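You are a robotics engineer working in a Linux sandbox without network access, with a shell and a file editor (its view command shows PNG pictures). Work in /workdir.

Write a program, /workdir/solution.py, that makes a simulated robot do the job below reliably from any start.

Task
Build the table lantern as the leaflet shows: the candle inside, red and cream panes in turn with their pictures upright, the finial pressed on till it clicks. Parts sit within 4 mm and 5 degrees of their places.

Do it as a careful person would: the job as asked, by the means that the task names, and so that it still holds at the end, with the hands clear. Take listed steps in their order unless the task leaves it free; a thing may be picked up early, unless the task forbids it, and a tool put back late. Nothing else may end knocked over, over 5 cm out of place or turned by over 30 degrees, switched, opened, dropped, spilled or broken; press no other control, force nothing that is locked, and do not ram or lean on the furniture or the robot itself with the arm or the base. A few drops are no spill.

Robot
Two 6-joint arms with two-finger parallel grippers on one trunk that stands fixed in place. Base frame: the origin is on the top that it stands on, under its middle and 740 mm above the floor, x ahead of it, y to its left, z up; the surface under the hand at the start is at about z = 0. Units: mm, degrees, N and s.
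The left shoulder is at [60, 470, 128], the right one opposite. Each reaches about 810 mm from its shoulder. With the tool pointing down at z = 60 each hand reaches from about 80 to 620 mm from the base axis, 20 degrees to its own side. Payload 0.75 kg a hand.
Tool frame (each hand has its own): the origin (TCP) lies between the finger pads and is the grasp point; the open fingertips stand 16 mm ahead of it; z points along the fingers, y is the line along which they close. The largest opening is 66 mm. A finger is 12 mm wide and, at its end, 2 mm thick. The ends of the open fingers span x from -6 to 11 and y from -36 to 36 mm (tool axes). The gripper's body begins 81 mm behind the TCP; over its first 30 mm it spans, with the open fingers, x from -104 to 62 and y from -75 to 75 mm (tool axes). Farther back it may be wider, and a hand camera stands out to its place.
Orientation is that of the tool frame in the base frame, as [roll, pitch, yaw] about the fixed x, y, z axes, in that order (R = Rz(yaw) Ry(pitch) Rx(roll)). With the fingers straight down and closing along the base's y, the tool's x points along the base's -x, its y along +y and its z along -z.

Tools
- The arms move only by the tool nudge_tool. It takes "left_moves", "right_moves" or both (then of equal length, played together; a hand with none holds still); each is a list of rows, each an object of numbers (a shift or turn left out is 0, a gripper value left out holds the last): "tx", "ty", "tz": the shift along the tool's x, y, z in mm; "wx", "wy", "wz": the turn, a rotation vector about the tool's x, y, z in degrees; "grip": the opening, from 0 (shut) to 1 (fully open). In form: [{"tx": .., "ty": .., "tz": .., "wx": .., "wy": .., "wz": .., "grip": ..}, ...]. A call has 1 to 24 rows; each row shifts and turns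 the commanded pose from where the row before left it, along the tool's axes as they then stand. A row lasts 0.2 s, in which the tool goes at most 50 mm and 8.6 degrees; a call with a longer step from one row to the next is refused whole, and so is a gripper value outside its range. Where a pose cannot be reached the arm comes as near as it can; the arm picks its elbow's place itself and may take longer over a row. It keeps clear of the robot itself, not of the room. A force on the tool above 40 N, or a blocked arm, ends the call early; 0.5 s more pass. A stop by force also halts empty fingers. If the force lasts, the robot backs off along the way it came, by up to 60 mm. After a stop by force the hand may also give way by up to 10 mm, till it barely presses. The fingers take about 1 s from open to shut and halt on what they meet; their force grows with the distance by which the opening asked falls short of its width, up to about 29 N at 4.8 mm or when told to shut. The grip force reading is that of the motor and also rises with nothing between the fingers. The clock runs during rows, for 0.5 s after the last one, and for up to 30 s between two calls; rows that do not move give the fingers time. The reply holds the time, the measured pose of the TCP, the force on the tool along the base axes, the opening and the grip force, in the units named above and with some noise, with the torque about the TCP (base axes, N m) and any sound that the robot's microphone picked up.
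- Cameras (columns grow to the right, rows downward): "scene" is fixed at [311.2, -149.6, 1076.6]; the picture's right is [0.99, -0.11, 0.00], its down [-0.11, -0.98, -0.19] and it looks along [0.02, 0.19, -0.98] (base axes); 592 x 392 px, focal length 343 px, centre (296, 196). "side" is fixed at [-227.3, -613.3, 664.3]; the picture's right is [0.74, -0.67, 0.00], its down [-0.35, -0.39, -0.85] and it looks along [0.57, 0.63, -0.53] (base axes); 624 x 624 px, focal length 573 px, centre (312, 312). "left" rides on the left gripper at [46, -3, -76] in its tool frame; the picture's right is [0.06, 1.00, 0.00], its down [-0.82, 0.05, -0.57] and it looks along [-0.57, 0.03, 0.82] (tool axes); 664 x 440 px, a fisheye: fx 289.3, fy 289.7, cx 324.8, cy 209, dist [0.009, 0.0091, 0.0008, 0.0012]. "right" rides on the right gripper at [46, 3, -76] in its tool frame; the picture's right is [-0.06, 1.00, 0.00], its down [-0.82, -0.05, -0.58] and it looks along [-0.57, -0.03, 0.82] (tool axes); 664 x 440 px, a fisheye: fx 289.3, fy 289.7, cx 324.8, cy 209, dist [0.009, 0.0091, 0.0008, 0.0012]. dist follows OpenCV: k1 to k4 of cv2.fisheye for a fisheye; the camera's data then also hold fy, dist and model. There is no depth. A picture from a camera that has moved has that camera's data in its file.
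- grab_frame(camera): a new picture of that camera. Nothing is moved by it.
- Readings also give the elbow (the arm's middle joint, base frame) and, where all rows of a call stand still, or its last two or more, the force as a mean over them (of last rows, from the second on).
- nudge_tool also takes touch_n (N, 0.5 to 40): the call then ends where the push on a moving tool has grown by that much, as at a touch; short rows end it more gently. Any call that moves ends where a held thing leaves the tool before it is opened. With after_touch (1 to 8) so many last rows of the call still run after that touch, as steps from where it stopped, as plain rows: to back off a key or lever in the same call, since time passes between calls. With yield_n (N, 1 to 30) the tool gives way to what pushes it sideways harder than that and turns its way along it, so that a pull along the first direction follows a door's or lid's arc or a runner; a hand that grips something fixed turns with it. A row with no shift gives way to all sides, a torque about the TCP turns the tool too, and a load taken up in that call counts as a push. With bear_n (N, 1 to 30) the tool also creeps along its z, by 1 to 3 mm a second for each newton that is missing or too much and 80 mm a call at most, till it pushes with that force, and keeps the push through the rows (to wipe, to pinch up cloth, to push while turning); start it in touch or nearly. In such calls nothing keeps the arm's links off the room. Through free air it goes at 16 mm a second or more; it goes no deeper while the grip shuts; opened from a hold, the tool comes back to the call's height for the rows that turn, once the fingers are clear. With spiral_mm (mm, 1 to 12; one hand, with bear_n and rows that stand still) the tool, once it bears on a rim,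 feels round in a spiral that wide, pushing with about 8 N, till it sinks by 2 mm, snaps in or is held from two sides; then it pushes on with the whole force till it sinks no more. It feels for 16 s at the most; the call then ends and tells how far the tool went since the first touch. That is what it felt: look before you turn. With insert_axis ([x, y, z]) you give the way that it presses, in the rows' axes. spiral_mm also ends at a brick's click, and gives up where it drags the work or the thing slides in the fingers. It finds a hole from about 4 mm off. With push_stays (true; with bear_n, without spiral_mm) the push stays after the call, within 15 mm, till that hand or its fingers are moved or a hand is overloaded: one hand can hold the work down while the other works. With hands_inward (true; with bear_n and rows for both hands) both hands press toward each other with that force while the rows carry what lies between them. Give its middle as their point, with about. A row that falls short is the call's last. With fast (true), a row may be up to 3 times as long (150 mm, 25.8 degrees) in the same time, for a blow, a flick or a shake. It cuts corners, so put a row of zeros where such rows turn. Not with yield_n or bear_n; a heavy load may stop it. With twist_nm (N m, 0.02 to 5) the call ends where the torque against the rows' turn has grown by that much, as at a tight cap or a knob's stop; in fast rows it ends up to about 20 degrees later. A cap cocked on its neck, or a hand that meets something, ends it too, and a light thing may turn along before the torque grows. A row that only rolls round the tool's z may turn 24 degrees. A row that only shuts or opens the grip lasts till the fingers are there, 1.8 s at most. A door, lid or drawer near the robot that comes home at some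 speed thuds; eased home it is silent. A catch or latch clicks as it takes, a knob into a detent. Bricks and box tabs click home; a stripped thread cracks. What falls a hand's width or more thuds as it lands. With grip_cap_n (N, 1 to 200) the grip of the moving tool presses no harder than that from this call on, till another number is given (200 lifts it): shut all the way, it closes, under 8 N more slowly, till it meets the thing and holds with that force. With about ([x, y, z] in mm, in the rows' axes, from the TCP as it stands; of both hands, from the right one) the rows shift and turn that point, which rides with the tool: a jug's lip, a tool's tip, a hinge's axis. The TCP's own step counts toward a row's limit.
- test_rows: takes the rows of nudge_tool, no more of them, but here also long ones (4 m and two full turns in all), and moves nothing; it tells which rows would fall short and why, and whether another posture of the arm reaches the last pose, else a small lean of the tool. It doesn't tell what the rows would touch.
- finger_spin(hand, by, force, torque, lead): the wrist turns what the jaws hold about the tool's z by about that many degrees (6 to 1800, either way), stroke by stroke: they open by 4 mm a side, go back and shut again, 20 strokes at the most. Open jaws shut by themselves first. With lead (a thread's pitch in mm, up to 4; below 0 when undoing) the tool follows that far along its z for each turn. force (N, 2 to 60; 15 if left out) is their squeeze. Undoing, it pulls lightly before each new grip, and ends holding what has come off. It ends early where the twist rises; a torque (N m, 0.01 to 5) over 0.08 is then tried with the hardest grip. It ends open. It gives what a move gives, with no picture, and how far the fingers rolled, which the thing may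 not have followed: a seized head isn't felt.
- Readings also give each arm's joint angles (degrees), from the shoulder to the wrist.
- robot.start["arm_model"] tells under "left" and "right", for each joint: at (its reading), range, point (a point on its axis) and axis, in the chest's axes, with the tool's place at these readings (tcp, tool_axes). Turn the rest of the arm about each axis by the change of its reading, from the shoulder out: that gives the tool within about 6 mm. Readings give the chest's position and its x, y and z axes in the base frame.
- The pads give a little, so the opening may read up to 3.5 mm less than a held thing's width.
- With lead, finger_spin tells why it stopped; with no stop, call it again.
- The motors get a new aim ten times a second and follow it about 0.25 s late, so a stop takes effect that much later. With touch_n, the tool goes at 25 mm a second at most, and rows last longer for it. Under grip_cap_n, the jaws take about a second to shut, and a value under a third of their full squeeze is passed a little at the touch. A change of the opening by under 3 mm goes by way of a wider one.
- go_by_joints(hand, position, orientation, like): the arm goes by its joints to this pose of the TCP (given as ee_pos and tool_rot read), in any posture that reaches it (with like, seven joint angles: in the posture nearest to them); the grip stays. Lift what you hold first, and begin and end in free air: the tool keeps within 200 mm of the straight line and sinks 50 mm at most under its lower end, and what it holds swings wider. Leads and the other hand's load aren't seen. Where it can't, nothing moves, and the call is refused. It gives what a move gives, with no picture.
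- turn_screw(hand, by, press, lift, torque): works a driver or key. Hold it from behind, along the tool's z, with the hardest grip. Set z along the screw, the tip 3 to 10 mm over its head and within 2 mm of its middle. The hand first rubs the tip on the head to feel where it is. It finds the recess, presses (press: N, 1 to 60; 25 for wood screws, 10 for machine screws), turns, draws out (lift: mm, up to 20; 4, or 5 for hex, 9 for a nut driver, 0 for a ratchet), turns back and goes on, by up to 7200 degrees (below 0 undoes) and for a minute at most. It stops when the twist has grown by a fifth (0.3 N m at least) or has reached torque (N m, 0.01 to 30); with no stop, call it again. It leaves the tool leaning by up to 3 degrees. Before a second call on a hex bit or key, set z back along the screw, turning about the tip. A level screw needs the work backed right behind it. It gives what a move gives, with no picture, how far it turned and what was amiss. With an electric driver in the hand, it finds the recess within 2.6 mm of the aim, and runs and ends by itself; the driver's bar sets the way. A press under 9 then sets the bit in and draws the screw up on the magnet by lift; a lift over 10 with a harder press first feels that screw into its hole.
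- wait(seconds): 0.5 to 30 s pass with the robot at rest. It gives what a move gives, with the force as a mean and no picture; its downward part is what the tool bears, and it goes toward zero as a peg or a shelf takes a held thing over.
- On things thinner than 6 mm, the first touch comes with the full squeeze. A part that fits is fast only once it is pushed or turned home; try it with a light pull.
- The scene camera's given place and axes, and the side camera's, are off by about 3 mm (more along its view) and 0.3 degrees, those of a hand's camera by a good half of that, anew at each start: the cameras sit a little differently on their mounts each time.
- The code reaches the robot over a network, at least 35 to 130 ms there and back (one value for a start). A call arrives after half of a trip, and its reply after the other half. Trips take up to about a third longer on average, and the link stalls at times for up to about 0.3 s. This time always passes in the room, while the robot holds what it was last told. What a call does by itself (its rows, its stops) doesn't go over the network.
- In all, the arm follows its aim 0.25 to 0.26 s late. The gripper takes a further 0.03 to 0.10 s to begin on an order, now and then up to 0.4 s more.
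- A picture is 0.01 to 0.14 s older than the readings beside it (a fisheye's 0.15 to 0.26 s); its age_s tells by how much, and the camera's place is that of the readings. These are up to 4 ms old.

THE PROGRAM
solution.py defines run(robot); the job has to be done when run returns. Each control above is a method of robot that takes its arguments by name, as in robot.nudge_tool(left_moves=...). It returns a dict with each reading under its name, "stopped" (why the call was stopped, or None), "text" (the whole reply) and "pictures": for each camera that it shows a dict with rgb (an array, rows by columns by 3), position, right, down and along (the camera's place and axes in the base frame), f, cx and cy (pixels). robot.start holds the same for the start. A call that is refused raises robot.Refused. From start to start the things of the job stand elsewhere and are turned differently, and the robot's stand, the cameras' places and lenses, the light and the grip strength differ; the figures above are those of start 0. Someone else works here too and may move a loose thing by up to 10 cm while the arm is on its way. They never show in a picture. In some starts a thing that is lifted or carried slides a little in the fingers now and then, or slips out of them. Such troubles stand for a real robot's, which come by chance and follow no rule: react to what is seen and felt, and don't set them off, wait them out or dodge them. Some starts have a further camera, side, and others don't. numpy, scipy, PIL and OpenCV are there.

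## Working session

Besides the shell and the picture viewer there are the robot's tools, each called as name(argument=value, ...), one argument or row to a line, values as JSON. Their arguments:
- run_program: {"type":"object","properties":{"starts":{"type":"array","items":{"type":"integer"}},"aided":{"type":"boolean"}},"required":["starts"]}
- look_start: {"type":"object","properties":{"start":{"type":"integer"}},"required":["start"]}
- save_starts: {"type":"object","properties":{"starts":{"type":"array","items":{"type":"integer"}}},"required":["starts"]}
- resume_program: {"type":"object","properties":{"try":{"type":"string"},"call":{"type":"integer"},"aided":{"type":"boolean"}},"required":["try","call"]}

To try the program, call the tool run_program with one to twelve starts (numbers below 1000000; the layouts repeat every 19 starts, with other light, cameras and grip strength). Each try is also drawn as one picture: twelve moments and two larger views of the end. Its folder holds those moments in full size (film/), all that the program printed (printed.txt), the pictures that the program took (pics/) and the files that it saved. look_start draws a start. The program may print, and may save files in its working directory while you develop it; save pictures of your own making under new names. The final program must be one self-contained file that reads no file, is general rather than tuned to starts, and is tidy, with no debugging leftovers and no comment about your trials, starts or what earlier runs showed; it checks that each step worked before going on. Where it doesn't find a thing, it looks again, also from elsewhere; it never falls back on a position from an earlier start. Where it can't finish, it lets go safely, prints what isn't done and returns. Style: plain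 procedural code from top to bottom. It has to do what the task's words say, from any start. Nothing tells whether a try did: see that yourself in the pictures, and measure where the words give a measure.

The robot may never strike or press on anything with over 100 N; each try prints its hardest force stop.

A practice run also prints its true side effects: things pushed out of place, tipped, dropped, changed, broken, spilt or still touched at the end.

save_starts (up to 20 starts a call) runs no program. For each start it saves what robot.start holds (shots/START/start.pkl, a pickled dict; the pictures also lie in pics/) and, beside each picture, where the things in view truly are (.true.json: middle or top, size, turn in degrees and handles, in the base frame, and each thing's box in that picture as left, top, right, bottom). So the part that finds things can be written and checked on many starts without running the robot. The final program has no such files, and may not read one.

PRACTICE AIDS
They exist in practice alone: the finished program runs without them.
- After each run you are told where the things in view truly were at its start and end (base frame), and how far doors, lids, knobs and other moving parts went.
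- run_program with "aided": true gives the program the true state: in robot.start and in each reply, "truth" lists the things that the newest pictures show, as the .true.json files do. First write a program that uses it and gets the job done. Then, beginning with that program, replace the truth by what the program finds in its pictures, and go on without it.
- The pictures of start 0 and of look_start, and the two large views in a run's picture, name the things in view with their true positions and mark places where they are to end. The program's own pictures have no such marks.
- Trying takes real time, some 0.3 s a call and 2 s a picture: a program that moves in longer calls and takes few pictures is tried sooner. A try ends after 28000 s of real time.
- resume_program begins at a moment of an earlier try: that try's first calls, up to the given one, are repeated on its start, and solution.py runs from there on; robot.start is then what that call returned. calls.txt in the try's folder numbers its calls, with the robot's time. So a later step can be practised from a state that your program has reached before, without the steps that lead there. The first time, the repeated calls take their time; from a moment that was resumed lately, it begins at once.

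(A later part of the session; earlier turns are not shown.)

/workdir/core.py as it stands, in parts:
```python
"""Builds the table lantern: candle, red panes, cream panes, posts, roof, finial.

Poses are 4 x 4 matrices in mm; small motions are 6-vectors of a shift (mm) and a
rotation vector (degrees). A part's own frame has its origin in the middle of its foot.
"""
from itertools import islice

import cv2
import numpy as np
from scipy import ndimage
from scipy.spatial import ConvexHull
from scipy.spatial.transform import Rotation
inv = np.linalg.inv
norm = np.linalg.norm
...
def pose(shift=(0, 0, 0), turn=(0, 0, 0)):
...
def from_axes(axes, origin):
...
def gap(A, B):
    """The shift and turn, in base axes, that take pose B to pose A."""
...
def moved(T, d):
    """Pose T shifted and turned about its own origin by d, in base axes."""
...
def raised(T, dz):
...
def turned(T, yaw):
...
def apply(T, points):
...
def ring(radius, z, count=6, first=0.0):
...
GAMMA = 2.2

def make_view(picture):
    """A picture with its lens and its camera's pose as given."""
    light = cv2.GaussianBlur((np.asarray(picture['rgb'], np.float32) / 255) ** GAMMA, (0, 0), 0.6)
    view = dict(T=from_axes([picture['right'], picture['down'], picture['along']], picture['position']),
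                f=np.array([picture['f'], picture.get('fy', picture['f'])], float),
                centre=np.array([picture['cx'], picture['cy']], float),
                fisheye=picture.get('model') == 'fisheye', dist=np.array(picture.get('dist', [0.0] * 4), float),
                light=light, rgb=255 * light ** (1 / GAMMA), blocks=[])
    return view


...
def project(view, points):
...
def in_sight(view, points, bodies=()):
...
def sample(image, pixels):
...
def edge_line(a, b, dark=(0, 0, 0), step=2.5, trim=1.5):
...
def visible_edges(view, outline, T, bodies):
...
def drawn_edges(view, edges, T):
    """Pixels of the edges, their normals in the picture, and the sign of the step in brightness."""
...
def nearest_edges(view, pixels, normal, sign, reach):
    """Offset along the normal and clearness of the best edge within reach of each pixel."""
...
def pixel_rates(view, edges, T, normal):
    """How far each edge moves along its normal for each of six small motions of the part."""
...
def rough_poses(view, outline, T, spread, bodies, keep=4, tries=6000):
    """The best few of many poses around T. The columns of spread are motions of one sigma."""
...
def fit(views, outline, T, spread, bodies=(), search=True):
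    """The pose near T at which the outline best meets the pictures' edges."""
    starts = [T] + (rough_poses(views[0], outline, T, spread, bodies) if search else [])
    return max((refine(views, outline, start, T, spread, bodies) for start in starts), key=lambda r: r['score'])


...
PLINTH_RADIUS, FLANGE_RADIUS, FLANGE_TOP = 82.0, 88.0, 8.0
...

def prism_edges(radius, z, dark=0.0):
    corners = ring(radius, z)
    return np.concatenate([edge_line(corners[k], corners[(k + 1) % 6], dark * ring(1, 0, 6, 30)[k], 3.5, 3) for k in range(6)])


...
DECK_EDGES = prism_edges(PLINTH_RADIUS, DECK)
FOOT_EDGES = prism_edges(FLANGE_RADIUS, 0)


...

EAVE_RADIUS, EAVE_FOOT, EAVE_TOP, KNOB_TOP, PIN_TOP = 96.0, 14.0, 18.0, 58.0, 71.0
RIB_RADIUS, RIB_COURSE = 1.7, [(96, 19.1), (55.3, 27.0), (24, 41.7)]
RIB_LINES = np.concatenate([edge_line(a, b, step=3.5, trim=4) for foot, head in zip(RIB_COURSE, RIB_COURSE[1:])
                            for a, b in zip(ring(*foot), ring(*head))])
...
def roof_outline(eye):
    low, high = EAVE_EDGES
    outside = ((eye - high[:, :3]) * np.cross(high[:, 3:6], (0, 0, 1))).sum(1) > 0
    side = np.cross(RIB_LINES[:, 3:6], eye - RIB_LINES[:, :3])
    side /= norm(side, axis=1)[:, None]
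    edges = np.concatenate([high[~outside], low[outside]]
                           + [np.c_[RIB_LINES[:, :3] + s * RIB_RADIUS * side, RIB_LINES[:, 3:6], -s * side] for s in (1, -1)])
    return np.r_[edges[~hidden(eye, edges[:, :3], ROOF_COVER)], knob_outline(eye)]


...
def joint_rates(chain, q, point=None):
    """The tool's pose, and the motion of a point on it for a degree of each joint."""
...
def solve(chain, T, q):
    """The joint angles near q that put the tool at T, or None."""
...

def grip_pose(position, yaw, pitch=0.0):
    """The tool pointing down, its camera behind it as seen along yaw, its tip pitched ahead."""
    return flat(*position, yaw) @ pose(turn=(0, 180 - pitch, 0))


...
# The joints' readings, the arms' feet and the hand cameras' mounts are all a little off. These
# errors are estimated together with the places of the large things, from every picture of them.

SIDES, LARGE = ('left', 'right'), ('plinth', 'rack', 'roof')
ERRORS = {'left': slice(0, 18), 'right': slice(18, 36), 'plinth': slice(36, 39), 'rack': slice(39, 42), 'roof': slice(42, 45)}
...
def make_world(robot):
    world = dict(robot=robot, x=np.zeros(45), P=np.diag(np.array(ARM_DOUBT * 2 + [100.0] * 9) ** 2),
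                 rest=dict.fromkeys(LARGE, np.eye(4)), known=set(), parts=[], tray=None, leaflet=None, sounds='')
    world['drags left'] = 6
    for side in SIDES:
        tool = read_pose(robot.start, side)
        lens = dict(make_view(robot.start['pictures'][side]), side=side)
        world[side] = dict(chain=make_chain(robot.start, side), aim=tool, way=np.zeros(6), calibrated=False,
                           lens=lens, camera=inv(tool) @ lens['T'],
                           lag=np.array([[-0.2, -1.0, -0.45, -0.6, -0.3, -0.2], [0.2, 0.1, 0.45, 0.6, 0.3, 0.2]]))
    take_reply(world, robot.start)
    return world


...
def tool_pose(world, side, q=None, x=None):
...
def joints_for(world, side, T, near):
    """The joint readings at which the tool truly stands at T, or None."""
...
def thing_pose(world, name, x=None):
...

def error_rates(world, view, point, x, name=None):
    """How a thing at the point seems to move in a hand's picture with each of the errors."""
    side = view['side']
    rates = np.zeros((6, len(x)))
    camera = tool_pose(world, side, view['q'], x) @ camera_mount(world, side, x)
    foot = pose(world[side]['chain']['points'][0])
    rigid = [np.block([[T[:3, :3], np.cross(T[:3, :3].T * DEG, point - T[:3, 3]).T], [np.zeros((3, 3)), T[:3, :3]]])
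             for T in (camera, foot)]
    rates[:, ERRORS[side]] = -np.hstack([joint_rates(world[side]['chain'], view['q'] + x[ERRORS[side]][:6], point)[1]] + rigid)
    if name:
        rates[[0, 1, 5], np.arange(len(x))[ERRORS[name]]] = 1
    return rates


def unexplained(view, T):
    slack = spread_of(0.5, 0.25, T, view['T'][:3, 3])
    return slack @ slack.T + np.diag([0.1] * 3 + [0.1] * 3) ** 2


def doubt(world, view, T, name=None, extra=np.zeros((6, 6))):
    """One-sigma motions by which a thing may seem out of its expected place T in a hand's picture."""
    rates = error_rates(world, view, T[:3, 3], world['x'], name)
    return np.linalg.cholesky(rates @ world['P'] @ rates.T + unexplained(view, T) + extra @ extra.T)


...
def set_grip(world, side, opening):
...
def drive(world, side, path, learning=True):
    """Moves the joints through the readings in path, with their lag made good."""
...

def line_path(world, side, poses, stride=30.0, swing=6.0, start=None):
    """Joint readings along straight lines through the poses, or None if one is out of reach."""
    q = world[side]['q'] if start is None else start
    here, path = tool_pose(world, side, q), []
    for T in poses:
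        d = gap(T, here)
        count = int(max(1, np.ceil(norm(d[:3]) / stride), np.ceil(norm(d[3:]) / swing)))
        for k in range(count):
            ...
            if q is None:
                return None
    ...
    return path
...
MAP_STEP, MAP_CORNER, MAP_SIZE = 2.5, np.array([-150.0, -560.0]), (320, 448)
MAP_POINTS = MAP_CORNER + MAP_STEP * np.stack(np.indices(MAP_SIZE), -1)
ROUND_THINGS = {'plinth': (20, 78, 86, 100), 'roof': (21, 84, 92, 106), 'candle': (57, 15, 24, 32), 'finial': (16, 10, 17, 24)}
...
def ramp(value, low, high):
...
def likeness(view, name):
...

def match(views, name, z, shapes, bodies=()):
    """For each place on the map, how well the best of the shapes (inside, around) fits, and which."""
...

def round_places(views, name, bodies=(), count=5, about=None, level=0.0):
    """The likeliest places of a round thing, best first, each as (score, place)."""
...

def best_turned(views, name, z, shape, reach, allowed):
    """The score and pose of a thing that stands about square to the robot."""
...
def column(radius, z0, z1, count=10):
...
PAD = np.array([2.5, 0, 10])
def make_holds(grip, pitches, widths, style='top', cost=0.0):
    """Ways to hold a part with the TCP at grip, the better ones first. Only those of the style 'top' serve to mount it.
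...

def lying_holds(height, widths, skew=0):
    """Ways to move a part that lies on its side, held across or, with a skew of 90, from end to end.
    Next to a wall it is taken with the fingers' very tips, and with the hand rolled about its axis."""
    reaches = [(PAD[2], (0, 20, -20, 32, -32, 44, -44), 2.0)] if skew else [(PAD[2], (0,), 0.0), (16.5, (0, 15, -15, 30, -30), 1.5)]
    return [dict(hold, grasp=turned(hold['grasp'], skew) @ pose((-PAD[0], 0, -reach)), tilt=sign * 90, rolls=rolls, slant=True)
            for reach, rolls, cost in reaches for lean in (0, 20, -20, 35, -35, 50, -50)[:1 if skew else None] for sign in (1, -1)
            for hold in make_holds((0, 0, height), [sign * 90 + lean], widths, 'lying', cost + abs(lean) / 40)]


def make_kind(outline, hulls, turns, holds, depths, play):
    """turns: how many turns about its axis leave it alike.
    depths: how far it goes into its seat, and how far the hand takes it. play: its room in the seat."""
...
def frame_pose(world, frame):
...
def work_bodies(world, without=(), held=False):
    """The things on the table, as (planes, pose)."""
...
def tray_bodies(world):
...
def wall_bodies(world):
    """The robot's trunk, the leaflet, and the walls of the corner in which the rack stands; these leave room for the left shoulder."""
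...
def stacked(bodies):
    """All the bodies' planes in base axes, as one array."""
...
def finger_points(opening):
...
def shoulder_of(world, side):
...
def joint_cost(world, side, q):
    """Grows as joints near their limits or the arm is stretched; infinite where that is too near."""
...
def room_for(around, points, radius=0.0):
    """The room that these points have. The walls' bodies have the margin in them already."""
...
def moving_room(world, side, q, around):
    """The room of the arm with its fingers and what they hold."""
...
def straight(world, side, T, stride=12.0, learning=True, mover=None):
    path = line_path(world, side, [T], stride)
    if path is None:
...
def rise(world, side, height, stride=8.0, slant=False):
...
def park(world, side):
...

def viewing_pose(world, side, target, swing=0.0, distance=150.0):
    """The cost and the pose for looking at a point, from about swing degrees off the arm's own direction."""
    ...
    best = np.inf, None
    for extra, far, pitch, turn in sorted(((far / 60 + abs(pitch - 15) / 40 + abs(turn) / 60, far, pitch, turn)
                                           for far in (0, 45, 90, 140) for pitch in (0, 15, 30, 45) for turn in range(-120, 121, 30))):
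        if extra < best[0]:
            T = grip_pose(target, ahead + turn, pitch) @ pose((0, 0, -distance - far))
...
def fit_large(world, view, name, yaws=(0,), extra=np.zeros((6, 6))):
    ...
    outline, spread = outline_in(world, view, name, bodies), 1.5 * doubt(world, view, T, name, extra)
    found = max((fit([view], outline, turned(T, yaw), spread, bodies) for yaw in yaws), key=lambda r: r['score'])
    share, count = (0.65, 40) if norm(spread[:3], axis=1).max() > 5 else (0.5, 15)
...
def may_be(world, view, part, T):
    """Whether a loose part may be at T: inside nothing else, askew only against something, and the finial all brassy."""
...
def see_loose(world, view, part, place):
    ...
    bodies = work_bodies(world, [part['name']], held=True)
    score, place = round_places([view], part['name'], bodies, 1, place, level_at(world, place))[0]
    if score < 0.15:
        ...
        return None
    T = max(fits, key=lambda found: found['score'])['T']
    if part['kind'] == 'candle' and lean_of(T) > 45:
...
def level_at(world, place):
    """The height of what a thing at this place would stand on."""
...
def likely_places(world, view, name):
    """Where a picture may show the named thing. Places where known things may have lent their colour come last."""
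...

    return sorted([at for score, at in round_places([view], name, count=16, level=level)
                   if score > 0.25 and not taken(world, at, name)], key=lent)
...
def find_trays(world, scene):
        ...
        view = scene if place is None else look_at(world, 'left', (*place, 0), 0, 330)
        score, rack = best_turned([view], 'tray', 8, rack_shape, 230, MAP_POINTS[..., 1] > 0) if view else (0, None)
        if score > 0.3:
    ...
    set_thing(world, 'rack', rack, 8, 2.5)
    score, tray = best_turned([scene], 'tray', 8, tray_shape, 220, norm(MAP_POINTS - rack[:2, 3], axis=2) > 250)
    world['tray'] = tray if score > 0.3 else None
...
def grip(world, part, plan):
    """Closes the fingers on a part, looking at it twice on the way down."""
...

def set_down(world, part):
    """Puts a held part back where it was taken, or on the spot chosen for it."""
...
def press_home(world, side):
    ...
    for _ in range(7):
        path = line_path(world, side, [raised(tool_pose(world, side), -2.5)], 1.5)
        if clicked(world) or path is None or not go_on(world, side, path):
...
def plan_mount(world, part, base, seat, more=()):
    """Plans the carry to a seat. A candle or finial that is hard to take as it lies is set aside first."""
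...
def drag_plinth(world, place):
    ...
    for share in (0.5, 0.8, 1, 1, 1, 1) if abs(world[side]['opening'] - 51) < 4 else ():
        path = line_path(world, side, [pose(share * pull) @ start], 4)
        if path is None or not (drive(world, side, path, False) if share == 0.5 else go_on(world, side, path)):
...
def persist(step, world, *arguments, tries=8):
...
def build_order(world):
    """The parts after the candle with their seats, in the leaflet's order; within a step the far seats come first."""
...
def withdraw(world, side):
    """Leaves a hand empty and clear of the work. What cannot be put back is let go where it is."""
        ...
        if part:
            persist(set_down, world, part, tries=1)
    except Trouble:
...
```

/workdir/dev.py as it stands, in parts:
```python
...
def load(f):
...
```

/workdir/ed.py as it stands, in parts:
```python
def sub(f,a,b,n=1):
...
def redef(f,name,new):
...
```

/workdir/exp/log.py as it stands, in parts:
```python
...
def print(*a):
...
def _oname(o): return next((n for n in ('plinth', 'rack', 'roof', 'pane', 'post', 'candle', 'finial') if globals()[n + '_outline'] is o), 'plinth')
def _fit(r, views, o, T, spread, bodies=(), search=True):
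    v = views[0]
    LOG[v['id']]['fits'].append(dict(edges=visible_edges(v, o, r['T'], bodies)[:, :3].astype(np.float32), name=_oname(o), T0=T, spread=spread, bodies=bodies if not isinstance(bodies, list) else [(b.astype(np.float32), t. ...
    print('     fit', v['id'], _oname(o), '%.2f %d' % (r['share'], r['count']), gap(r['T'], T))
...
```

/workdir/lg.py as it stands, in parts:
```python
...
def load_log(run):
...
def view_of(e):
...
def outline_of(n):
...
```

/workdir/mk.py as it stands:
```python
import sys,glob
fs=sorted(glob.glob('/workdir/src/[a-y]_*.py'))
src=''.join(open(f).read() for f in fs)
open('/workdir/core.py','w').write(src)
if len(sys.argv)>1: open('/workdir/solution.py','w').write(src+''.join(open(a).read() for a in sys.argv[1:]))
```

```bash
cd /workdir && cp core.py core_old.py && cat > e8.py <<'EOF'
from ed import *
sub('a','from scipy import ndimage\n','')
sub('d','FOOT_EDGES = prism_edges(FLANGE_RADIUS, 0)\n','')
sub('d','EAVE_RADIUS, EAVE_FOOT, EAVE_TOP, KNOB_TOP, PIN_TOP = 96.0, 14.0, 18.0, 58.0, 71.0','EAVE_RADIUS, EAVE_FOOT, EAVE_TOP, KNOB_TOP = 96.0, 14.0, 18.0, 58.0')
redef('d','prism_edges','''
def prism_edges(radius, z):
    corners = ring(radius, z)
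    return np.concatenate([edge_line(corners[k], corners[(k + 1) % 6], step=3.5, trim=3) for k in range(6)])
''')
redef('b','make_view','''
def make_view(picture):
    """A picture with its lens and its camera's pose as given."""
    light = cv2.GaussianBlur((np.asarray(picture['rgb'], np.float32) / 255) ** GAMMA, (0, 0), 0.6)
    return dict(T=from_axes([picture['right'], picture['down'], picture['along']], picture['position']),
                f=np.array([picture['f'], picture.get('fy', picture['f'])], float),
                centre=np.array([picture['cx'], picture['cy']], float),
                fisheye=picture.get('model') == 'fisheye', dist=np.array(picture.get('dist', [0.0] * 4), float),
                light=light, rgb=255 * light ** (1 / GAMMA), blocks=[])
''')
redef('c','refine','''
def refine(view, outline, T, prior, spread, bodies):
    """Pulls the outline onto the picture's edges. Gives the pose, the share of edges met, their count, a score
    and the doubt that is left."""
    z = np.linalg.lstsq(spread, gap(T, prior), rcond=None)[0]
    unfound = dict(T=T, share=0.0, count=0, score=0.0, spread=spread)
    for reach in (3.5, 2.5, 1.8, 1.5):
        edges = visible_edges(view, outline, T, bodies)
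        if len(edges) < 8:
            return unfound
        pixels, normal, sign = drawn_edges(view, edges, T)
        offsets, clear = nearest_edges(view, pixels, normal, sign, reach)
        rates = pixel_rates(view, edges, T, normal) @ spread
        step = np.zeros(len(z))
        for cut in (1.3 * reach, reach, 0.8 * reach):
            weight = clear * np.maximum(1 - ((offsets - rates @ step) / cut) ** 2, 0) ** 2
            knowledge = (rates.T * weight) @ rates + np.eye(len(z))
            step = np.linalg.solve(knowledge, (rates.T * weight) @ offsets - z)
        z = z + step
        T = moved(prior, spread @ z)
    met = clear * np.exp(-0.5 * ((offsets - rates @ step) / 0.7) ** 2)
    return dict(T=T, share=(met > 0.25).mean(), count=len(met), score=met.mean() - 0.004 * z @ z,
                spread=spread @ np.linalg.cholesky(inv(knowledge)))
''')
redef('c','fit','''
def fit(view, outline, T, spread, bodies):
    """The pose near T at which the outline best meets the picture's edges, where the bodies do not hide it."""
    starts = [T] + rough_poses(view, outline, T, spread, bodies)
    return max((refine(view, outline, start, T, spread, bodies) for start in starts), key=lambda found: found['score'])
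''')
redef('g','match','''
def match(view, name, z, shapes, bodies=()):
    """For each place on the map, how well the best of the shapes (inside, around) fits, and which."""
    points = np.insert(MAP_POINTS.reshape(-1, 2), 2, z, axis=1)
    seen = in_sight(view, points, bodies).reshape(MAP_SIZE).astype(np.float32)
    like = seen * sample(likeness(view, name).astype(np.float32), project(view, points)).reshape(MAP_SIZE)
    scores = []
    for masks in shapes:
        sums = [[cv2.filter2D(image, -1, mask / np.float32(mask.sum()), borderType=cv2.BORDER_CONSTANT)
                 for image in (like, seen)] for mask in masks]
        (inside, inside_seen), (around, around_seen) = sums
        trust = ramp(np.minimum(inside_seen, around_seen), 0.3, 0.8)
        scores.append(trust * (inside / np.maximum(inside_seen, 0.1) - around / np.maximum(around_seen, 0.1)))
    return np.max(scores, 0), np.argmax(scores, 0)
''')
sub('g','def round_places(views, name, bodies=(), count=5, about=None, level=0.0):','def round_places(view, name, level, count, bodies=(), about=None):')
sub('g','match(views,','match(view,',0)
sub('g','def best_turned(views,','def best_turned(view,')
sub('j','fit([view], ','fit(view, ',0)
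sub('j',"round_places([view], part['name'], bodies, 1, place, level_at(world, place))","round_places(view, part['name'], level_at(world, place), 1, bodies, place)")
sub('j',"round_places([view], name, count=16, level=level)","round_places(view, name, level, 16)")
sub('j',"best_turned([view], ","best_turned(view, ")
sub('j',"best_turned([scene], ","best_turned(scene, ",0)
sub('j',"key=lambda r: r['score']","key=lambda found: found['score']")
redef('f','line_path','''
def line_path(world, side, T, stride):
    """Joint readings along the straight line to the tool's pose T, or None if it is out of reach."""
    here, path = tool_pose(world, side), [world[side]['q']]
    d = gap(T, here)
    count = int(max(1, np.ceil(norm(d[:3]) / stride), np.ceil(norm(d[3:]) / 6)))
    for k in range(count):
        path.append(joints_for(world, side, moved(here, d * (k + 1) / count), path[-1]))
        if path[-1] is None:
            return None
    return path[1:]
''')
sub('i','line_path(world, side, [T], stride)','line_path(world, side, T, stride)')
sub('k','line_path(world, side, [raised(tool_pose(world, side), -2.5)], 1.5)','line_path(world, side, raised(tool_pose(world, side), -2.5), 1.5)')
sub('k','line_path(world, side, [pose(share * pull) @ start], 4)','line_path(world, side, pose(share * pull) @ start, 4)')
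sub('k','persist(set_down, world, part, tries=1)','set_down(world, part)')
sub('e','def grip_pose(position, yaw, pitch=0.0):','def grip_pose(position, yaw, pitch):')
sub('f','def error_rates(world, view, point, x, name=None):','def error_rates(world, view, point, x, name):')
sub('f','def doubt(world, view, T, name=None, extra=np.zeros((6, 6))):','def doubt(world, view, T, name, extra):')
sub('f','np.diag([0.1] * 3 + [0.1] * 3) ** 2','0.01 * np.eye(6)')
sub('j','def viewing_pose(world, side, target, swing=0.0, distance=150.0):','def viewing_pose(world, side, target, swing, distance):')
sub('exp/log.py','''def _fit(r, views, o, T, spread, bodies=(), search=True):
    v = views[0]
''','''def _fit(r, v, o, T, spread, bodies):
''')
EOF
python3 e8.py && python3 mk.py exp/log.py && python3 unused.py; grep -n "line_path(" core.py; grep -n "'skin'\|'home'\|'lens'" core.py | wc -l; awk 'length>125' core.py | wc -l; cat lg.py | head -30
```

```text
default never overridden in_picture margin
default never overridden rough_poses keep
default never overridden rough_poses tries
longest line 136 10 2274
811:def line_path(world, side, T, stride):
1301:    path = line_path(world, side, T, stride)
1991:        path = line_path(world, side, raised(tool_pose(world, side), -2.5), 1.5)
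2171:        path = line_path(world, side, pose(share * pull) @ start, 4)
10
22
from dv import *
def load_log(run):
    run=glob.glob(f'runs/{run}*')[0] if not os.path.isdir(f'runs/{run}') else f'runs/{run}'
    return pickle.load(open(f'{run}/log.pkl','rb'))
def view_of(e):
    v=e['v']
    if 'rgb' not in v:
        v['rgb']=(cv2.imdecode(e['jpg'],1) if 'jpg' in e else e['rgb']).astype(np.float32);v['light']=(v['rgb']/255)**GAMMA
    return v
def outline_of(n):
    return (lambda eye: placed_edges(ROOF_SEAT, roof_outline(eye - ROOF_SEAT[:3, 3]))) if n=='lantern' else getattr(core,n+'_outline')
def draw(e,s=1,boxp=None):
    v=view_of(e);items=[]
    for f in e.get('fits',[]):
        ed=f['edges']
        items.append(apply(v['T']@inv(f['cam'])@f['r']['T'],ed[:,:3]))
    return show(v,items,s,boxp or (0,0,v['rgb'].shape[1],v['rgb'].shape[0]))
if __name__=='__main__':
    L=load_log(sys.argv[1]);nc=int(sys.argv[2]);s=float(sys.argv[3])
    ims=[]
    for a in sys.argv[4:]:
        i,_,b=a.partition(':');b=tuple(map(int,b.split(','))) if b else None
        e=L[int(i.rstrip('n'))]
        im=draw(dict(e,fits=[]) if i.endswith('n') else e,s,b);cv2.putText(im,'%s %s %.0f'%(i,e['tag'],e['time']),(5,15),0,0.5,(255,255,255));ims.append(im)
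    save('v/a.png',ims,nc)
```

```bash
cd /workdir && cat > t26.py <<'EOF'
from lg import *
import core_old as old
L=load_log('025_start304');worst=0;n=0
for e in L[::7]:
    v=view_of(e)
    for f in e['fits'][:2]:
        v=dict(v,T=f['cam'],blocks=f['blocks']);o=outline_of(f['name'])
        b=[(p.astype(float),t.astype(float)) for p,t in f['bodies']]
        a=old.fit([v],o,f['T0'],f['spread'],b);c=core.fit(v,o,f['T0'],f['spread'],b)
        worst=max(worst,np.abs(a['T']-c['T']).max(),abs(a['share']-c['share']));n+=1
print(n,worst)
for s in (0,3,9):
    st=pickle.load(open(f'shots/{s}/start.pkl','rb'));v=make_view(st['pictures']['scene'])
    for nme in ROUND_THINGS:
        a=old.round_places([v],nme,count=3);c=core.round_places(v,nme,0.0,3)
        print(s,nme,max(norm(x[1]-y[1])+abs(x[0]-y[0]) for x,y in zip(a,c)),end='; ')
    a=old.best_turned([v],'tray',8,rack_shape,230,MAP_POINTS[...,1]>0);c=core.best_turned(v,'tray',8,rack_shape,230,MAP_POINTS[...,1]>0);print(np.abs(a[1]-c[1]).max())
EOF
python3 t26.py; OMP_NUM_THREADS=1 python3 off.py 16 3; awk 'length>125 {print NR": "$0}' core.py
```

```text
34 0
0 plinth 0.0; 0 roof 0.0; 0 candle 0.0; 0 finial 0.0; 0.0
3 plinth 0.0; 3 roof 0.0; 3 candle 0.0; 3 finial 0.0; 0.0
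9 plinth 0.0; 9 roof 0.0; 9 candle 0.0; 9 finial 0.0; 0.0
16 drag[-43.   3.] ca0.0r10 fi1.8r20 pa0.5l20 pa0.6l20 pa0.7l20 pa0.4l20 pa0.4l20 pa0.2l20 po0.7l28 po0.8l28 po0.2l20 po0.2l20 po0.3l20 po0.4l20 ro0.4r20 fi1.7r20 cpu 7 sim 589
3 drag[-54.  24.] ca0.1r10 fi2.1r20 pa0.5l20 pa0.8l20 pa1.2l20 pa0.3l20 pa0.4l20 pa0.3l20 po0.7l28 po0.8l28 po0.2l20 po0.7l20 po1.5l28 po2.1l28 ro0.1r10 fi2.0r20 cpu 9 sim 629
502:     np.r_[ring(95, 14), ring(95, 17), ring(55, 25)], np.r_[ring(55, 25), ring(24, 39.5)], np.r_[ring(19, 44, 12), ring(19, 60, 12)])]
511:                            + [np.c_[RIB_LINES[:, :3] + s * RIB_RADIUS * side, RIB_LINES[:, 3:6], -s * side] for s in (1, -1)])
608: ERRORS = {'left': slice(0, 18), 'right': slice(18, 36), 'plinth': slice(36, 39), 'rack': slice(39, 42), 'roof': slice(42, 45)}
687:     rates[:, ERRORS[side]] = -np.hstack([joint_rates(world[side]['chain'], view['q'] + x[ERRORS[side]][:6], point)[1]] + rigid)
829: ROUND_THINGS = {'plinth': (20, 78, 86, 100), 'roof': (21, 84, 92, 106), 'candle': (57, 15, 24, 32), 'finial': (16, 10, 17, 24)}
952:     reaches = [(PAD[2], (0, 20, -20, 32, -32, 44, -44), 2.0)] if skew else [(PAD[2], (0,), 0.0), (16.5, (0, 15, -15, 30, -30), 1.5)]
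953:     return [dict(hold, grasp=turned(hold['grasp'], skew) @ pose((-PAD[0], 0, -reach)), tilt=sign * 90, rolls=rolls, slant=True)
954:             for reach, rolls, cost in reaches for lean in (0, 20, -20, 35, -35, 50, -50)[:1 if skew else None] for sign in (1, -1)
977:                                      np.r_[column(95, 14, 17, 6), ring(82, 14, 6, 30), ring(24, 39)], column(16.5, 39, 57.7)], 6,
1080:     """The robot's trunk, the leaflet, and the walls of the corner in which the rack stands; these leave room for the left shoulder."""
1170:     return dict(work=stacked(work_bodies(world, without) + tray_bodies(world) + list(more)), walls=stacked(wall_bodies(world)))
1240:         return moving_room(world, side, q, around) + 0.2 * tool_pose(world, side, q)[2, 3] - min(joint_cost(world, side, q), 20)
1354:                                            for far in (0, 45, 90, 140) for pitch in (0, 15, 30, 45) for turn in range(-120, 121, 30))):
1433:     parts.sort(key=lambda part: -len(visible_edges(view, part['outline'], T @ part['at'], work_bodies(world, [part['name']], True))))
1448:         fits.append(fit(view, part['outline'], T, size * np.kron(np.eye(2), T[:3, :3]) @ slack, work_bodies(world, [part['name']])))
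1539:             fits += [found for found in tried if found['share'] > 0.6 and found['count'] > 60 and may_be(world, view, part, found['T'])]
1565:     """Goes to see whether the plinth or the roof is at this place, and takes in how it lies; it may be up on a tray's rim."""
1619:     """Finds the plinth, the roof, the candle or the finial: where it was last, from the scene camera, or with the hands' cameras."""
1629:         places = [at for at in (likely_places(world, view, name) if view else []) if sum(norm(at - old) < 25 for old in tried) < 2]
1769:     part.update(home=(part['frame'], inv(frame_pose(world, part['frame'])) @ T), frame=side, at=at, grasped=at, hold=hold, misses=[])
2152:             room = min(room_for(beside, apply(pose(share * pull) @ plinth @ grasp, finger_points(80))) for share in (0, 1, 1.2))
2233:         return sorted(seats, key=lambda seat: -norm((thing_pose(world, 'plinth') @ seat)[:3, 3] - shoulder_of(world, 'left')))
```

```bash
cd /workdir && python3 - <<'EOF'
import glob,re,numpy as np
for f in sorted(glob.glob('runs/0*/log.txt')):
    r=f.split('/')[1]
    if r[:3] in('022','023'): continue
    txt=open(f).read().splitlines();last=''
    for l in txt:
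        if re.search('drag_plinth|set_aside|slipped|== mount',l): last=l.strip()[:40]
        m=re.search(r'TRUE move (.*?) \[(.*?)\] (\S+) -> \[(.*?)\]',l)
        if m:
            a,b=[np.array(eval(m.group(k))) for k in(2,4)]
            if np.linalg.norm((a-b)[:2])>20 and not re.search('drag|aside',last): print(r,l.strip()[:120],'| after:',last)
EOF
ls runs | cut -c1-3 | uniq -c | tail -12
```

```text
017_start14 897.2 TRUE move lantern roof [182.0, 35.0, 191.0] -27.0 -> [276.0, 464.0, 228.0] 43.0 1 | after: 890.0 == mount finial
017_start14 944.0 TRUE move lantern roof [274.0, 464.0, 226.0] 42.0 -> [568.0, 329.0, 195.0] 33.0 0 | after: 937.9 == mount finial
017_start14 947.6 TRUE move lantern roof [568.0, 329.0, 195.0] 33.0 -> [276.0, 466.0, 226.0] 42.0 2 | after: 937.9 == mount finial
017_start14 991.1 TRUE move lantern roof [275.0, 466.0, 225.0] 42.0 -> [490.0, 295.0, 194.0] 138.0 1 | after: 982.9 == mount finial
017_start14 996.6 TRUE move lantern roof [490.0, 295.0, 194.0] 138.0 -> [280.0, 469.0, 227.0] 43.0 2 | after: 982.9 == mount finial
017_start14 1038.1 TRUE move lantern roof [278.0, 469.0, 226.0] 43.0 -> [570.0, 342.0, 194.0] 33.0 1 | after: 1031.8 == mount finial
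017_start14 1041.7 TRUE move lantern roof [570.0, 342.0, 194.0] 33.0 -> [279.0, 467.0, 225.0] 42.0 2 | after: 1031.8 == mount finial
017_start5 978.8 TRUE move lantern roof [254.0, 28.0, 190.0] -40.0 -> [255.0, -471.0, 230.0] -105.0 1 | after: 971.0 == mount finial
017_start5 1030.3 TRUE move lantern roof [254.0, -471.0, 228.0] -105.0 -> [250.0, 30.0, 192.0] -41.0 1 | after: 1020.2 == mount finial
017_start5 1034.9 TRUE move lantern roof [250.0, 30.0, 192.0] -41.0 -> [258.0, -472.0, 229.0] -106.0 0 | after: 1020.2 == mount finial
017_start5 1086.7 TRUE move lantern roof [257.0, -472.0, 228.0] -106.0 -> [249.0, 28.0, 192.0] -40.0 1 | after: 1076.7 == mount finial
017_start5 1091.5 TRUE move lantern roof [249.0, 28.0, 192.0] -40.0 -> [260.0, -471.0, 227.0] -106.0 1 | after: 1076.7 == mount finial
017_start5 1142.5 TRUE move lantern roof [258.0, -471.0, 226.0] -106.0 -> [251.0, 28.0, 193.0] -41.0 1 | after: 1132.5 == mount finial
017_start5 1147.3 TRUE move lantern roof [251.0, 28.0, 193.0] -41.0 -> [260.0, -472.0, 227.0] -106.0 1 | after: 1132.5 == mount finial
019_start15 82.9 TRUE move battery candle [185.0, -327.0, 43.0] 40.0 -> [217.0, -233.0, 24.0] -21.0 90 | after: 74.3 == mount candle
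019_start5 64.5 TRUE move battery candle [-4.0, -183.0, 38.0] 149.0 -> [70.0, -182.0, 38.0] 151.0 0 | after: 
020_start198 886.7 TRUE move brass finial [111.0, -299.0, 20.0] -130.0 -> [23.0, -338.0, 12.0] 61.0 90 | after: 877.5 == mount finial
021_start198 120.0 TRUE move battery candle [90.0, -164.0, 38.0] -127.0 -> [19.0, -235.0, 38.0] -126.0 0 | after: 106.7 == mount candle
024_start10 948.1 TRUE move brass finial [87.0, 160.0, 76.0] -102.0 -> [-13.0, 155.0, 12.0] -55.0 90 | after: 944.0 == mount finial
024_start15 990.6 TRUE move brass finial [98.0, -100.0, 70.0] 140.0 -> [48.0, -117.0, 11.0] -91.0 103 | after: 978.5 == mount finial
024_start17 960.0 TRUE move brass finial [83.0, -127.0, 87.0] 168.0 -> [2.0, -109.0, 12.0] 74.0 90 | after: 956.4 == mount finial
024_start4 993.7 TRUE move brass finial [201.0, -139.0, 87.0] 76.0 -> [262.0, -69.0, 12.0] -75.0 90 | after: 988.2 == mount finial
024_start9 1230.0 TRUE move brass finial [30.0, -167.0, 84.0] -50.0 -> [113.0, -92.0, 12.0] -48.0 90 | after: 1223.7 == mount finial
      4 014
      1 015
      1 016
      4 017
      8 018
     12 019
     12 020
      6 021
      5 022
      6 023
      6 024
     12 025
```

```bash
cd /workdir && cat > e9.py <<'EOF'
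from ed import *
sub('a','''"""Builds the table lantern: candle, red panes, cream panes, posts, roof, finial.

''','''"""Builds the table lantern: candle, red panes, cream panes, posts, roof, finial.

Things are found by their colours and then measured by fitting their outlines to the hand cameras'
pictures. The plinth is first drawn to where both arms reach it. Each part is measured in the
fingers together with its seat, lowered into it, and looked at once more after it is let go.

''')
sub('d','''    np.r_[ring(95, 14), ring(95, 17), ring(55, 25)], np.r_[ring(55, 25), ring(24, 39.5)], np.r_[ring(19, 44, 12), ring(19, 60, 12)])]''',
'''    np.r_[ring(95, 14), ring(95, 17), ring(55, 25)], np.r_[ring(55, 25), ring(24, 39.5)],
    np.r_[ring(19, 44, 12), ring(19, 60, 12)])]''')
sub('d','''    edges = np.concatenate([high[~outside], low[outside]]
                           + [np.c_[RIB_LINES[:, :3] + s * RIB_RADIUS * side, RIB_LINES[:, 3:6], -s * side] for s in (1, -1)])
''','''    ribs = [np.c_[RIB_LINES[:, :3] + s * RIB_RADIUS * side, RIB_LINES[:, 3:6], -s * side] for s in (1, -1)]
    edges = np.concatenate([high[~outside], low[outside]] + ribs)
''')
sub('f',"""ERRORS = {'left': slice(0, 18), 'right': slice(18, 36), 'plinth': slice(36, 39), 'rack': slice(39, 42), 'roof': slice(42, 45)}""",
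"""ERRORS = {'left': slice(0, 18), 'right': slice(18, 36),
          'plinth': slice(36, 39), 'rack': slice(39, 42), 'roof': slice(42, 45)}""")
sub('f','''    rates[:, ERRORS[side]] = -np.hstack([joint_rates(world[side]['chain'], view['q'] + x[ERRORS[side]][:6], point)[1]] + rigid)
''','''    joints = joint_rates(world[side]['chain'], view['q'] + x[ERRORS[side]][:6], point)[1]
    rates[:, ERRORS[side]] = -np.hstack([joints] + rigid)
''')
sub('f','''# errors are estimated together with the places of the large things, from every picture of them.
''','''# errors are estimated together with the places of the large things, from every picture of them,
# by a Kalman filter: world['x'] holds the estimates and world['P'] their covariance.
''')
sub('f','''known=set(), parts=[], tray=None, leaflet=None, sounds='')
    world['drags left'] = 6
''','''known=set(), parts=[], tray=None, leaflet=None,
                 sounds='', drags_left=6)
''')
sub('k',"'drags left'","'drags_left'",0)
sub('g','''ROUND_THINGS = {'plinth': (20, 78, 86, 100), 'roof': (21, 84, 92, 106), 'candle': (57, 15, 24, 32), 'finial': (16, 10, 17, 24)}''',
'''# The height of each round thing's map, the radius that it fills, and the radii of the free ring around it.
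ROUND_THINGS = {'plinth': (20, 78, 86, 100), 'roof': (21, 84, 92, 106),
                'candle': (57, 15, 24, 32), 'finial': (16, 10, 17, 24)}''')
redef('h','lying_holds','''
def lying_holds(height, widths, skew=0):
    """Ways to move a part that lies on its side, held across or, with a skew of 90, from end to end.
    Next to a wall it is taken with the fingers' very tips, and with the hand rolled about its axis."""
    reaches, leans = [(PAD[2], (0,), 0.0), (16.5, (0, 15, -15, 30, -30), 1.5)], (0, 20, -20, 35, -35, 50, -50)
    if skew:
        reaches, leans = [(PAD[2], (0, 20, -20, 32, -32, 44, -44), 2.0)], (0,)
    return [dict(hold, grasp=turned(hold['grasp'], skew) @ pose((-PAD[0], 0, -reach)), tilt=tilt, rolls=rolls, slant=True)
            for reach, rolls, cost in reaches for lean in leans for tilt in (90, -90)
            for hold in make_holds((0, 0, height), [tilt + lean], widths, 'lying', cost + abs(lean) / 40)]
''')
sub('h','''                                     np.r_[column(95, 14, 17, 6), ring(82, 14, 6, 30), ring(24, 39)], column(16.5, 39, 57.7)], 6,
''','''                                     np.r_[column(95, 14, 17, 6), ring(82, 14, 6, 30), ring(24, 39)],
                                     column(16.5, 39, 57.7)], 6,
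''')
sub('h','''"""The robot's trunk, the leaflet, and the walls of the corner in which the rack stands; these leave room for the left shoulder."""''',
'''"""The robot's trunk, the leaflet, and the walls of the corner in which the rack and the left arm stand."""''')
sub('i','''    return dict(work=stacked(work_bodies(world, without) + tray_bodies(world) + list(more)), walls=stacked(wall_bodies(world)))''',
'''    work = work_bodies(world, without) + tray_bodies(world) + list(more)
    return dict(work=stacked(work), walls=stacked(wall_bodies(world)))''')
sub('i','''        return moving_room(world, side, q, around) + 0.2 * tool_pose(world, side, q)[2, 3] - min(joint_cost(world, side, q), 20)''',
'''        height = tool_pose(world, side, q)[2, 3]
        return moving_room(world, side, q, around) + 0.2 * height - min(joint_cost(world, side, q), 20)''')
sub('j','''    for extra, far, pitch, turn in sorted(((far / 60 + abs(pitch - 15) / 40 + abs(turn) / 60, far, pitch, turn)
                                           for far in (0, 45, 90, 140) for pitch in (0, 15, 30, 45) for turn in range(-120, 121, 30))):
''','''    options = [(far / 60 + abs(pitch - 15) / 40 + abs(turn) / 60, far, pitch, turn)
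               for far in (0, 45, 90, 140) for pitch in (0, 15, 30, 45) for turn in range(-120, 121, 30)]
    for extra, far, pitch, turn in sorted(options):
''')
sub('j','''    parts.sort(key=lambda part: -len(visible_edges(view, part['outline'], T @ part['at'], work_bodies(world, [part['name']], True))))''',
'''    parts.sort(key=lambda part: -len(visible_edges(view, part['outline'], T @ part['at'],
                                                   work_bodies(world, [part['name']], held=True))))''')
sub('j','''        fits.append(fit(view, part['outline'], T, size * np.kron(np.eye(2), T[:3, :3]) @ slack, work_bodies(world, [part['name']])))''',
'''        spread = size * np.kron(np.eye(2), T[:3, :3]) @ slack
        fits.append(fit(view, part['outline'], T, spread, work_bodies(world, [part['name']])))''')
sub('j','''            fits += [found for found in tried if found['share'] > 0.6 and found['count'] > 60 and may_be(world, view, part, found['T'])]''',
'''            fits += [found for found in tried
                     if found['share'] > 0.6 and found['count'] > 60 and may_be(world, view, part, found['T'])]''')
sub('j','''"""Goes to see whether the plinth or the roof is at this place, and takes in how it lies; it may be up on a tray's rim."""''',
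'''"""Goes to see whether the plinth or the roof is at this place, and takes in how it lies, be it up on a rim."""''')
sub('j','''"""Finds the plinth, the roof, the candle or the finial: where it was last, from the scene camera, or with the hands' cameras."""''',
'''"""Finds the plinth, the roof, the candle or the finial. It looks where the thing was last, then through
    the scene camera, and then all over the table with the hands' cameras."""''')
sub('j','''        places = [at for at in (likely_places(world, view, name) if view else []) if sum(norm(at - old) < 25 for old in tried) < 2]
''','''        places = likely_places(world, view, name) if view else []
        places = [at for at in places if sum(norm(at - old) < 25 for old in tried) < 2]
''')
sub('k','''    part.update(home=(part['frame'], inv(frame_pose(world, part['frame'])) @ T), frame=side, at=at, grasped=at, hold=hold, misses=[])''',
'''    home = part['frame'], inv(frame_pose(world, part['frame'])) @ T
    part.update(home=home, frame=side, at=at, grasped=at, hold=hold, misses=[])''')
sub('k','''            room = min(room_for(beside, apply(pose(share * pull) @ plinth @ grasp, finger_points(80))) for share in (0, 1, 1.2))
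''','''            fingers = apply(plinth @ grasp, finger_points(80))
            room = min(room_for(beside, fingers + share * pull) for share in (0, 1, 1.2))
''')
sub('k','''        return sorted(seats, key=lambda seat: -norm((thing_pose(world, 'plinth') @ seat)[:3, 3] - shoulder_of(world, 'left')))''',
'''        plinth, shoulder = thing_pose(world, 'plinth'), shoulder_of(world, 'left')
        return sorted(seats, key=lambda seat: -norm((plinth @ seat)[:3, 3] - shoulder))''')
EOF
python3 e9.py && python3 mk.py exp/log.py && python3 unused.py && OMP_NUM_THREADS=1 python3 off.py 16 9 && OMP_NUM_THREADS=1 python3 t17.py 5 9
```

```text
default never overridden in_picture margin
default never overridden rough_poses keep
default never overridden rough_poses tries
longest line 124 0 2298
16 drag[-43.   3.] ca0.0r10 fi1.8r20 pa0.5l20 pa0.6l20 pa0.7l20 pa0.4l20 pa0.4l20 pa0.2l20 po0.7l28 po0.8l28 po0.2l20 po0.2l20 po0.3l20 po0.4l20 ro0.4r20 fi1.7r20 cpu 8 sim 589
9 drag[-37.  48.] ca0.1r10 fiinf ASIDE fi1.8rb10 fi0.1r10 pa0.4l20 pa0.8l20 pa1.2l20 pa0.3l20 pa0.4l20 pa0.5l20 po0.6l28 po0.5l20 po0.3l20 po1.0l28 po2.2l28 po1.4l28 ro0.1r10 fi0.1r10 cpu 11 sim 654
12 candle [ 183. -208.] 0 room 4 | 2.4 right side 0.5 60 -14 180 [ 130. -165.] 0s
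15 finial [106.  17.] -9 room 45 NONE 12s
15 finial [  99. -108.] -116 room 27 | 2.3 right side 0.5 60 -27 180 [  70. -145.] 0s
16 candle [169.  65.] -47 room 1 | 2.5 right lying 2.0 70 -90 210 [130. 195.] | 1.7 right side 0.5 60 -14 180 [130. 155.] 7s
14 finial [345.  86.] 73 room 46 | 1.9 left side 0.5 60 -27 180 [370. 115.] 0s
0 finial [ 201. -189.] 54 room 0 | 2.0 right lying 1.5 90 90 30 [ 290. -245.] | 1.6 right side 0.5 70 27 0 [ 290. -225.] 6s
2 candle [235. 120.] -160 room 0 | 5.2 left lying 2.0 70 90 30 [ 90. 235.] | 1.4 right side 0.5 50 -8 180 [ 90. 195.] 11s
15 finial [ 47. -51.] 39 room 1 | 3.8 right lying 2.0 90 90 32 [ -30. -205.] | 1.8 right side 0.5 70 27 0 [ -30. -185.] 12s
3 finial [ 141. -324.] -103 room 0 | 7.3 right lying 2.0 90 90 -44 [ 210. -305.] | 1.7 right side 0.5 70 27 0 [ 230. -285.] 8s
bad 1
```

```bash
cd /workdir && cat > exp/slip.py <<'EOF'


# ---- practice only: panes and posts let go on purpose
def fumble(world, part):
    side = part['frame']
    set_grip(world, side, part['hold']['let go'])
    drive(world, side, line_path(world, side, raised(tool_pose(world, side), 40), 8))
    set_grip(world, side, 0)
    rise(world, side, 10)
def run(robot):
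    global lift_off, try_seat
    world = make_world(robot)
    _lift, _try, todo = lift_off, try_seat, {}
    def lift_off(world, part):
        if todo.get(part['name']) == 'lift':
            todo.pop(part['name']); rise(world, part['frame'], 5); fumble(world, part)
        _lift(world, part)
    def try_seat(world, part, aim):
        ok = _try(world, part, aim)
        if ok and todo.get(part['name']) == 'seat':
            todo.pop(part['name']); fumble(world, part)
        return ok
    try:
        persist(survey, world, tries=3)
        for step in (make_room, mount_candle): persist(step, world)
        order = build_order(world)
        for k, how in ((0, 'lift'), (1, 'seat'), (6, 'lift'), (7, 'seat')):
            todo[order[k][0]['name']] = how
            persist(mount, world, *order[k], tries=3)
        for k in (2, 8):
            part, seat = order[k]
            grip(world, part, plan_mount(world, part, thing_pose(world, 'plinth'), seat)); lift_off(world, part)
            side = part['frame']; park(world, side)
            withdraw(world, side)
        print('The lantern: test done')
    except Trouble as t: print('Not done', t)
    for side in SIDES: withdraw(world, side)
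EOF
python3 mk.py exp/slip.py exp/log.py
```

```text
(no output)
```

run_program(
  starts=[3,16,11],
  aided=true,
)

```text
start 3: the program ran to its end; ended at 561 s after 374 calls; force stops 0; side effects: none; picture: runs/026_start3/film.png
truly, at the start (base frame, mm): lantern plinth middle [289.0, -9.0, 13.0], turned -88.0 degrees; battery candle middle [119.0, 41.0, 38.0], turned 50.0 degrees; lantern post middle [181.0, 363.0, 69.0], turned -88.0 degrees; red pane middle [286.0, 345.0, 62.0], turned -88.0 degrees; lantern post middle [182.0, 318.0, 69.0], turned -88.0 degrees; cream pane middle [376.0, 348.0, 62.0], turned -88.0 degrees; lantern post middle [184.0, 273.0, 69.0], turned -88.0 degrees; red pane middle [290.0, 255.0, 62.0], turned -88.0 degrees; lantern post middle [185.0, 228.0, 69.0], turned -88.0 degrees; cream pane middle [379.0, 258.0, 62.0], turned -88.0 degrees; lantern post middle [187.0, 183.0, 69.0], turned -88.0 degrees; red pane middle [293.0, 165.0, 62.0], turned -88.0 degrees; lantern post middle [189.0, 138.0, 69.0], turned -88.0 degrees; cream pane middle [383.0, 168.0, 62.0], turned -88.0 degrees; lantern roof middle [285.0, -301.0, 41.0], turned -46.0 degrees; brass finial middle [119.0, -317.0, 20.0], turned 167.0 degrees
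truly, at the end (base frame, mm): lantern plinth middle [229.0, 16.0, 13.0], turned -88.0 degrees; battery candle middle [229.0, 16.0, 48.0], turned -54.0 degrees; lantern post middle [180.0, 363.0, 69.0], turned -88.0 degrees; red pane middle [286.0, 344.0, 62.0], turned -87.0 degrees; lantern post middle [182.0, 318.0, 69.0], turned -88.0 degrees; cream pane middle [376.0, 348.0, 62.0], turned -88.0 degrees; lantern post middle [184.0, 273.0, 69.0], turned -88.0 degrees; red pane middle [287.0, 17.0, 67.0], turned 92.0 degrees; lantern post middle [185.0, 228.0, 69.0], turned -88.0 degrees; cream pane middle [379.0, 258.0, 62.0], turned -88.0 degrees; lantern post middle [288.0, -15.0, 76.0], turned -148.0 degrees; red pane middle [202.0, -34.0, 67.0], turned -28.0 degrees; lantern post middle [231.0, -50.0, 76.0], turned 152.0 degrees; cream pane middle [383.0, 168.0, 62.0], turned -88.0 degrees; lantern roof middle [285.0, -301.0, 41.0], turned -46.0 degrees; brass finial middle [119.0, -317.0, 20.0], turned 167.0 degrees
The lantern: test done

start 16: the program ran to its end; ended at 523 s after 359 calls; force stops 0; side effects: none; picture: runs/026_start16/film.png
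truly, at the start (base frame, mm): lantern plinth middle [338.0, 37.0, 13.0], turned -85.0 degrees; battery candle middle [177.0, 47.0, 38.0], turned 89.0 degrees; lantern post middle [228.0, 416.0, 69.0], turned -87.0 degrees; red pane middle [334.0, 399.0, 62.0], turned -87.0 degrees; lantern post middle [230.0, 371.0, 69.0], turned -87.0 degrees; cream pane middle [423.0, 403.0, 62.0], turned -87.0 degrees; lantern post middle [232.0, 326.0, 69.0], turned -87.0 degrees; red pane middle [338.0, 309.0, 62.0], turned -87.0 degrees; lantern post middle [234.0, 281.0, 69.0], turned -87.0 degrees; cream pane middle [428.0, 313.0, 62.0], turned -87.0 degrees; lantern post middle [236.0, 236.0, 69.0], turned -87.0 degrees; red pane middle [342.0, 219.0, 62.0], turned -87.0 degrees; lantern post middle [238.0, 192.0, 69.0], turned -87.0 degrees; cream pane middle [432.0, 223.0, 62.0], turned -87.0 degrees; lantern roof middle [274.0, -213.0, 41.0], turned -2.0 degrees; brass finial middle [177.0, -323.0, 25.0], turned 147.0 degrees
truly, at the end (base frame, mm): lantern plinth middle [301.0, 44.0, 13.0], turned -84.0 degrees; battery candle middle [300.0, 44.0, 48.0], turned 80.0 degrees; lantern post middle [228.0, 416.0, 69.0], turned -87.0 degrees; red pane middle [331.0, 398.0, 62.0], turned -88.0 degrees; lantern post middle [230.0, 371.0, 69.0], turned -87.0 degrees; cream pane middle [424.0, 403.0, 62.0], turned -87.0 degrees; lantern post middle [232.0, 326.0, 69.0], turned -87.0 degrees; red pane middle [358.0, 50.0, 67.0], turned -85.0 degrees; lantern post middle [234.0, 282.0, 69.0], turned -87.0 degrees; cream pane middle [428.0, 313.0, 62.0], turned -87.0 degrees; lantern post middle [362.0, 17.0, 76.0], turned -144.0 degrees; red pane middle [278.0, -8.0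, 67.0], turned -24.0 degrees; lantern post middle [308.0, -22.0, 76.0], turned 156.0 degrees; cream pane middle [432.0, 223.0, 62.0], turned -87.0 degrees; lantern roof middle [274.0, -213.0, 41.0], turned -2.0 degrees; brass finial middle [177.0, -323.0, 25.0], turned 147.0 degrees
The lantern: test done

start 11: the program ran to its end; ended at 513 s after 364 calls; force stops 0; side effects: none; picture: runs/026_start11/film.png
truly, at the start (base frame, mm): lantern plinth middle [173.0, 41.0, 13.0], turned -29.0 degrees; battery candle middle [239.0, -129.0, 43.0], turned -109.0 degrees; lantern post middle [241.0, 422.0, 69.0], turned -90.0 degrees; red pane middle [346.0, 400.0, 62.0], turned -90.0 degrees; lantern post middle [241.0, 377.0, 69.0], turned -90.0 degrees; cream pane middle [436.0, 400.0, 62.0], turned -90.0 degrees; lantern post middle [241.0, 332.0, 69.0], turned -90.0 degrees; red pane middle [346.0, 310.0, 62.0], turned -90.0 degrees; lantern post middle [241.0, 287.0, 69.0], turned -90.0 degrees; cream pane middle [436.0, 310.0, 62.0], turned -90.0 degrees; lantern post middle [241.0, 242.0, 69.0], turned -90.0 degrees; red pane middle [346.0, 220.0, 62.0], turned -90.0 degrees; lantern post middle [241.0, 197.0, 69.0], turned -90.0 degrees; cream pane middle [436.0, 220.0, 62.0], turned -90.0 degrees; lantern roof middle [373.0, -230.0, 41.0], turned -90.0 degrees; brass finial middle [11.0, -154.0, 20.0], turned 60.0 degrees
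truly, at the end (base frame, mm): lantern plinth middle [173.0, 41.0, 13.0], turned -29.0 degrees; battery candle middle [172.0, 40.0, 48.0], turned -92.0 degrees; lantern post middle [241.0, 422.0, 69.0], turned -90.0 degrees; red pane middle [346.0, 401.0, 62.0], turned -90.0 degrees; lantern post middle [241.0, 377.0, 69.0], turned -90.0 degrees; cream pane middle [436.0, 400.0, 62.0], turned -90.0 degrees; lantern post middle [241.0, 332.0, 69.0], turned -90.0 degrees; red pane middle [116.0, 40.0, 67.0], turned 92.0 degrees; lantern post middle [241.0, 288.0, 69.0], turned -90.0 degrees; cream pane middle [436.0, 310.0, 62.0], turned -90.0 degrees; lantern post middle [231.0, 9.0, 76.0], turned -134.0 degrees; red pane middle [202.0, -6.0, 67.0], turned -149.0 degrees; lantern post middle [175.0, -25.0, 76.0], turned -117.0 degrees; cream pane middle [436.0, 220.0, 62.0], turned -90.0 degrees; lantern roof middle [373.0, -230.0, 41.0], turned -90.0 degrees; brass finial middle [11.0, -154.0, 20.0], turned 60.0 degrees
The lantern: test done
```

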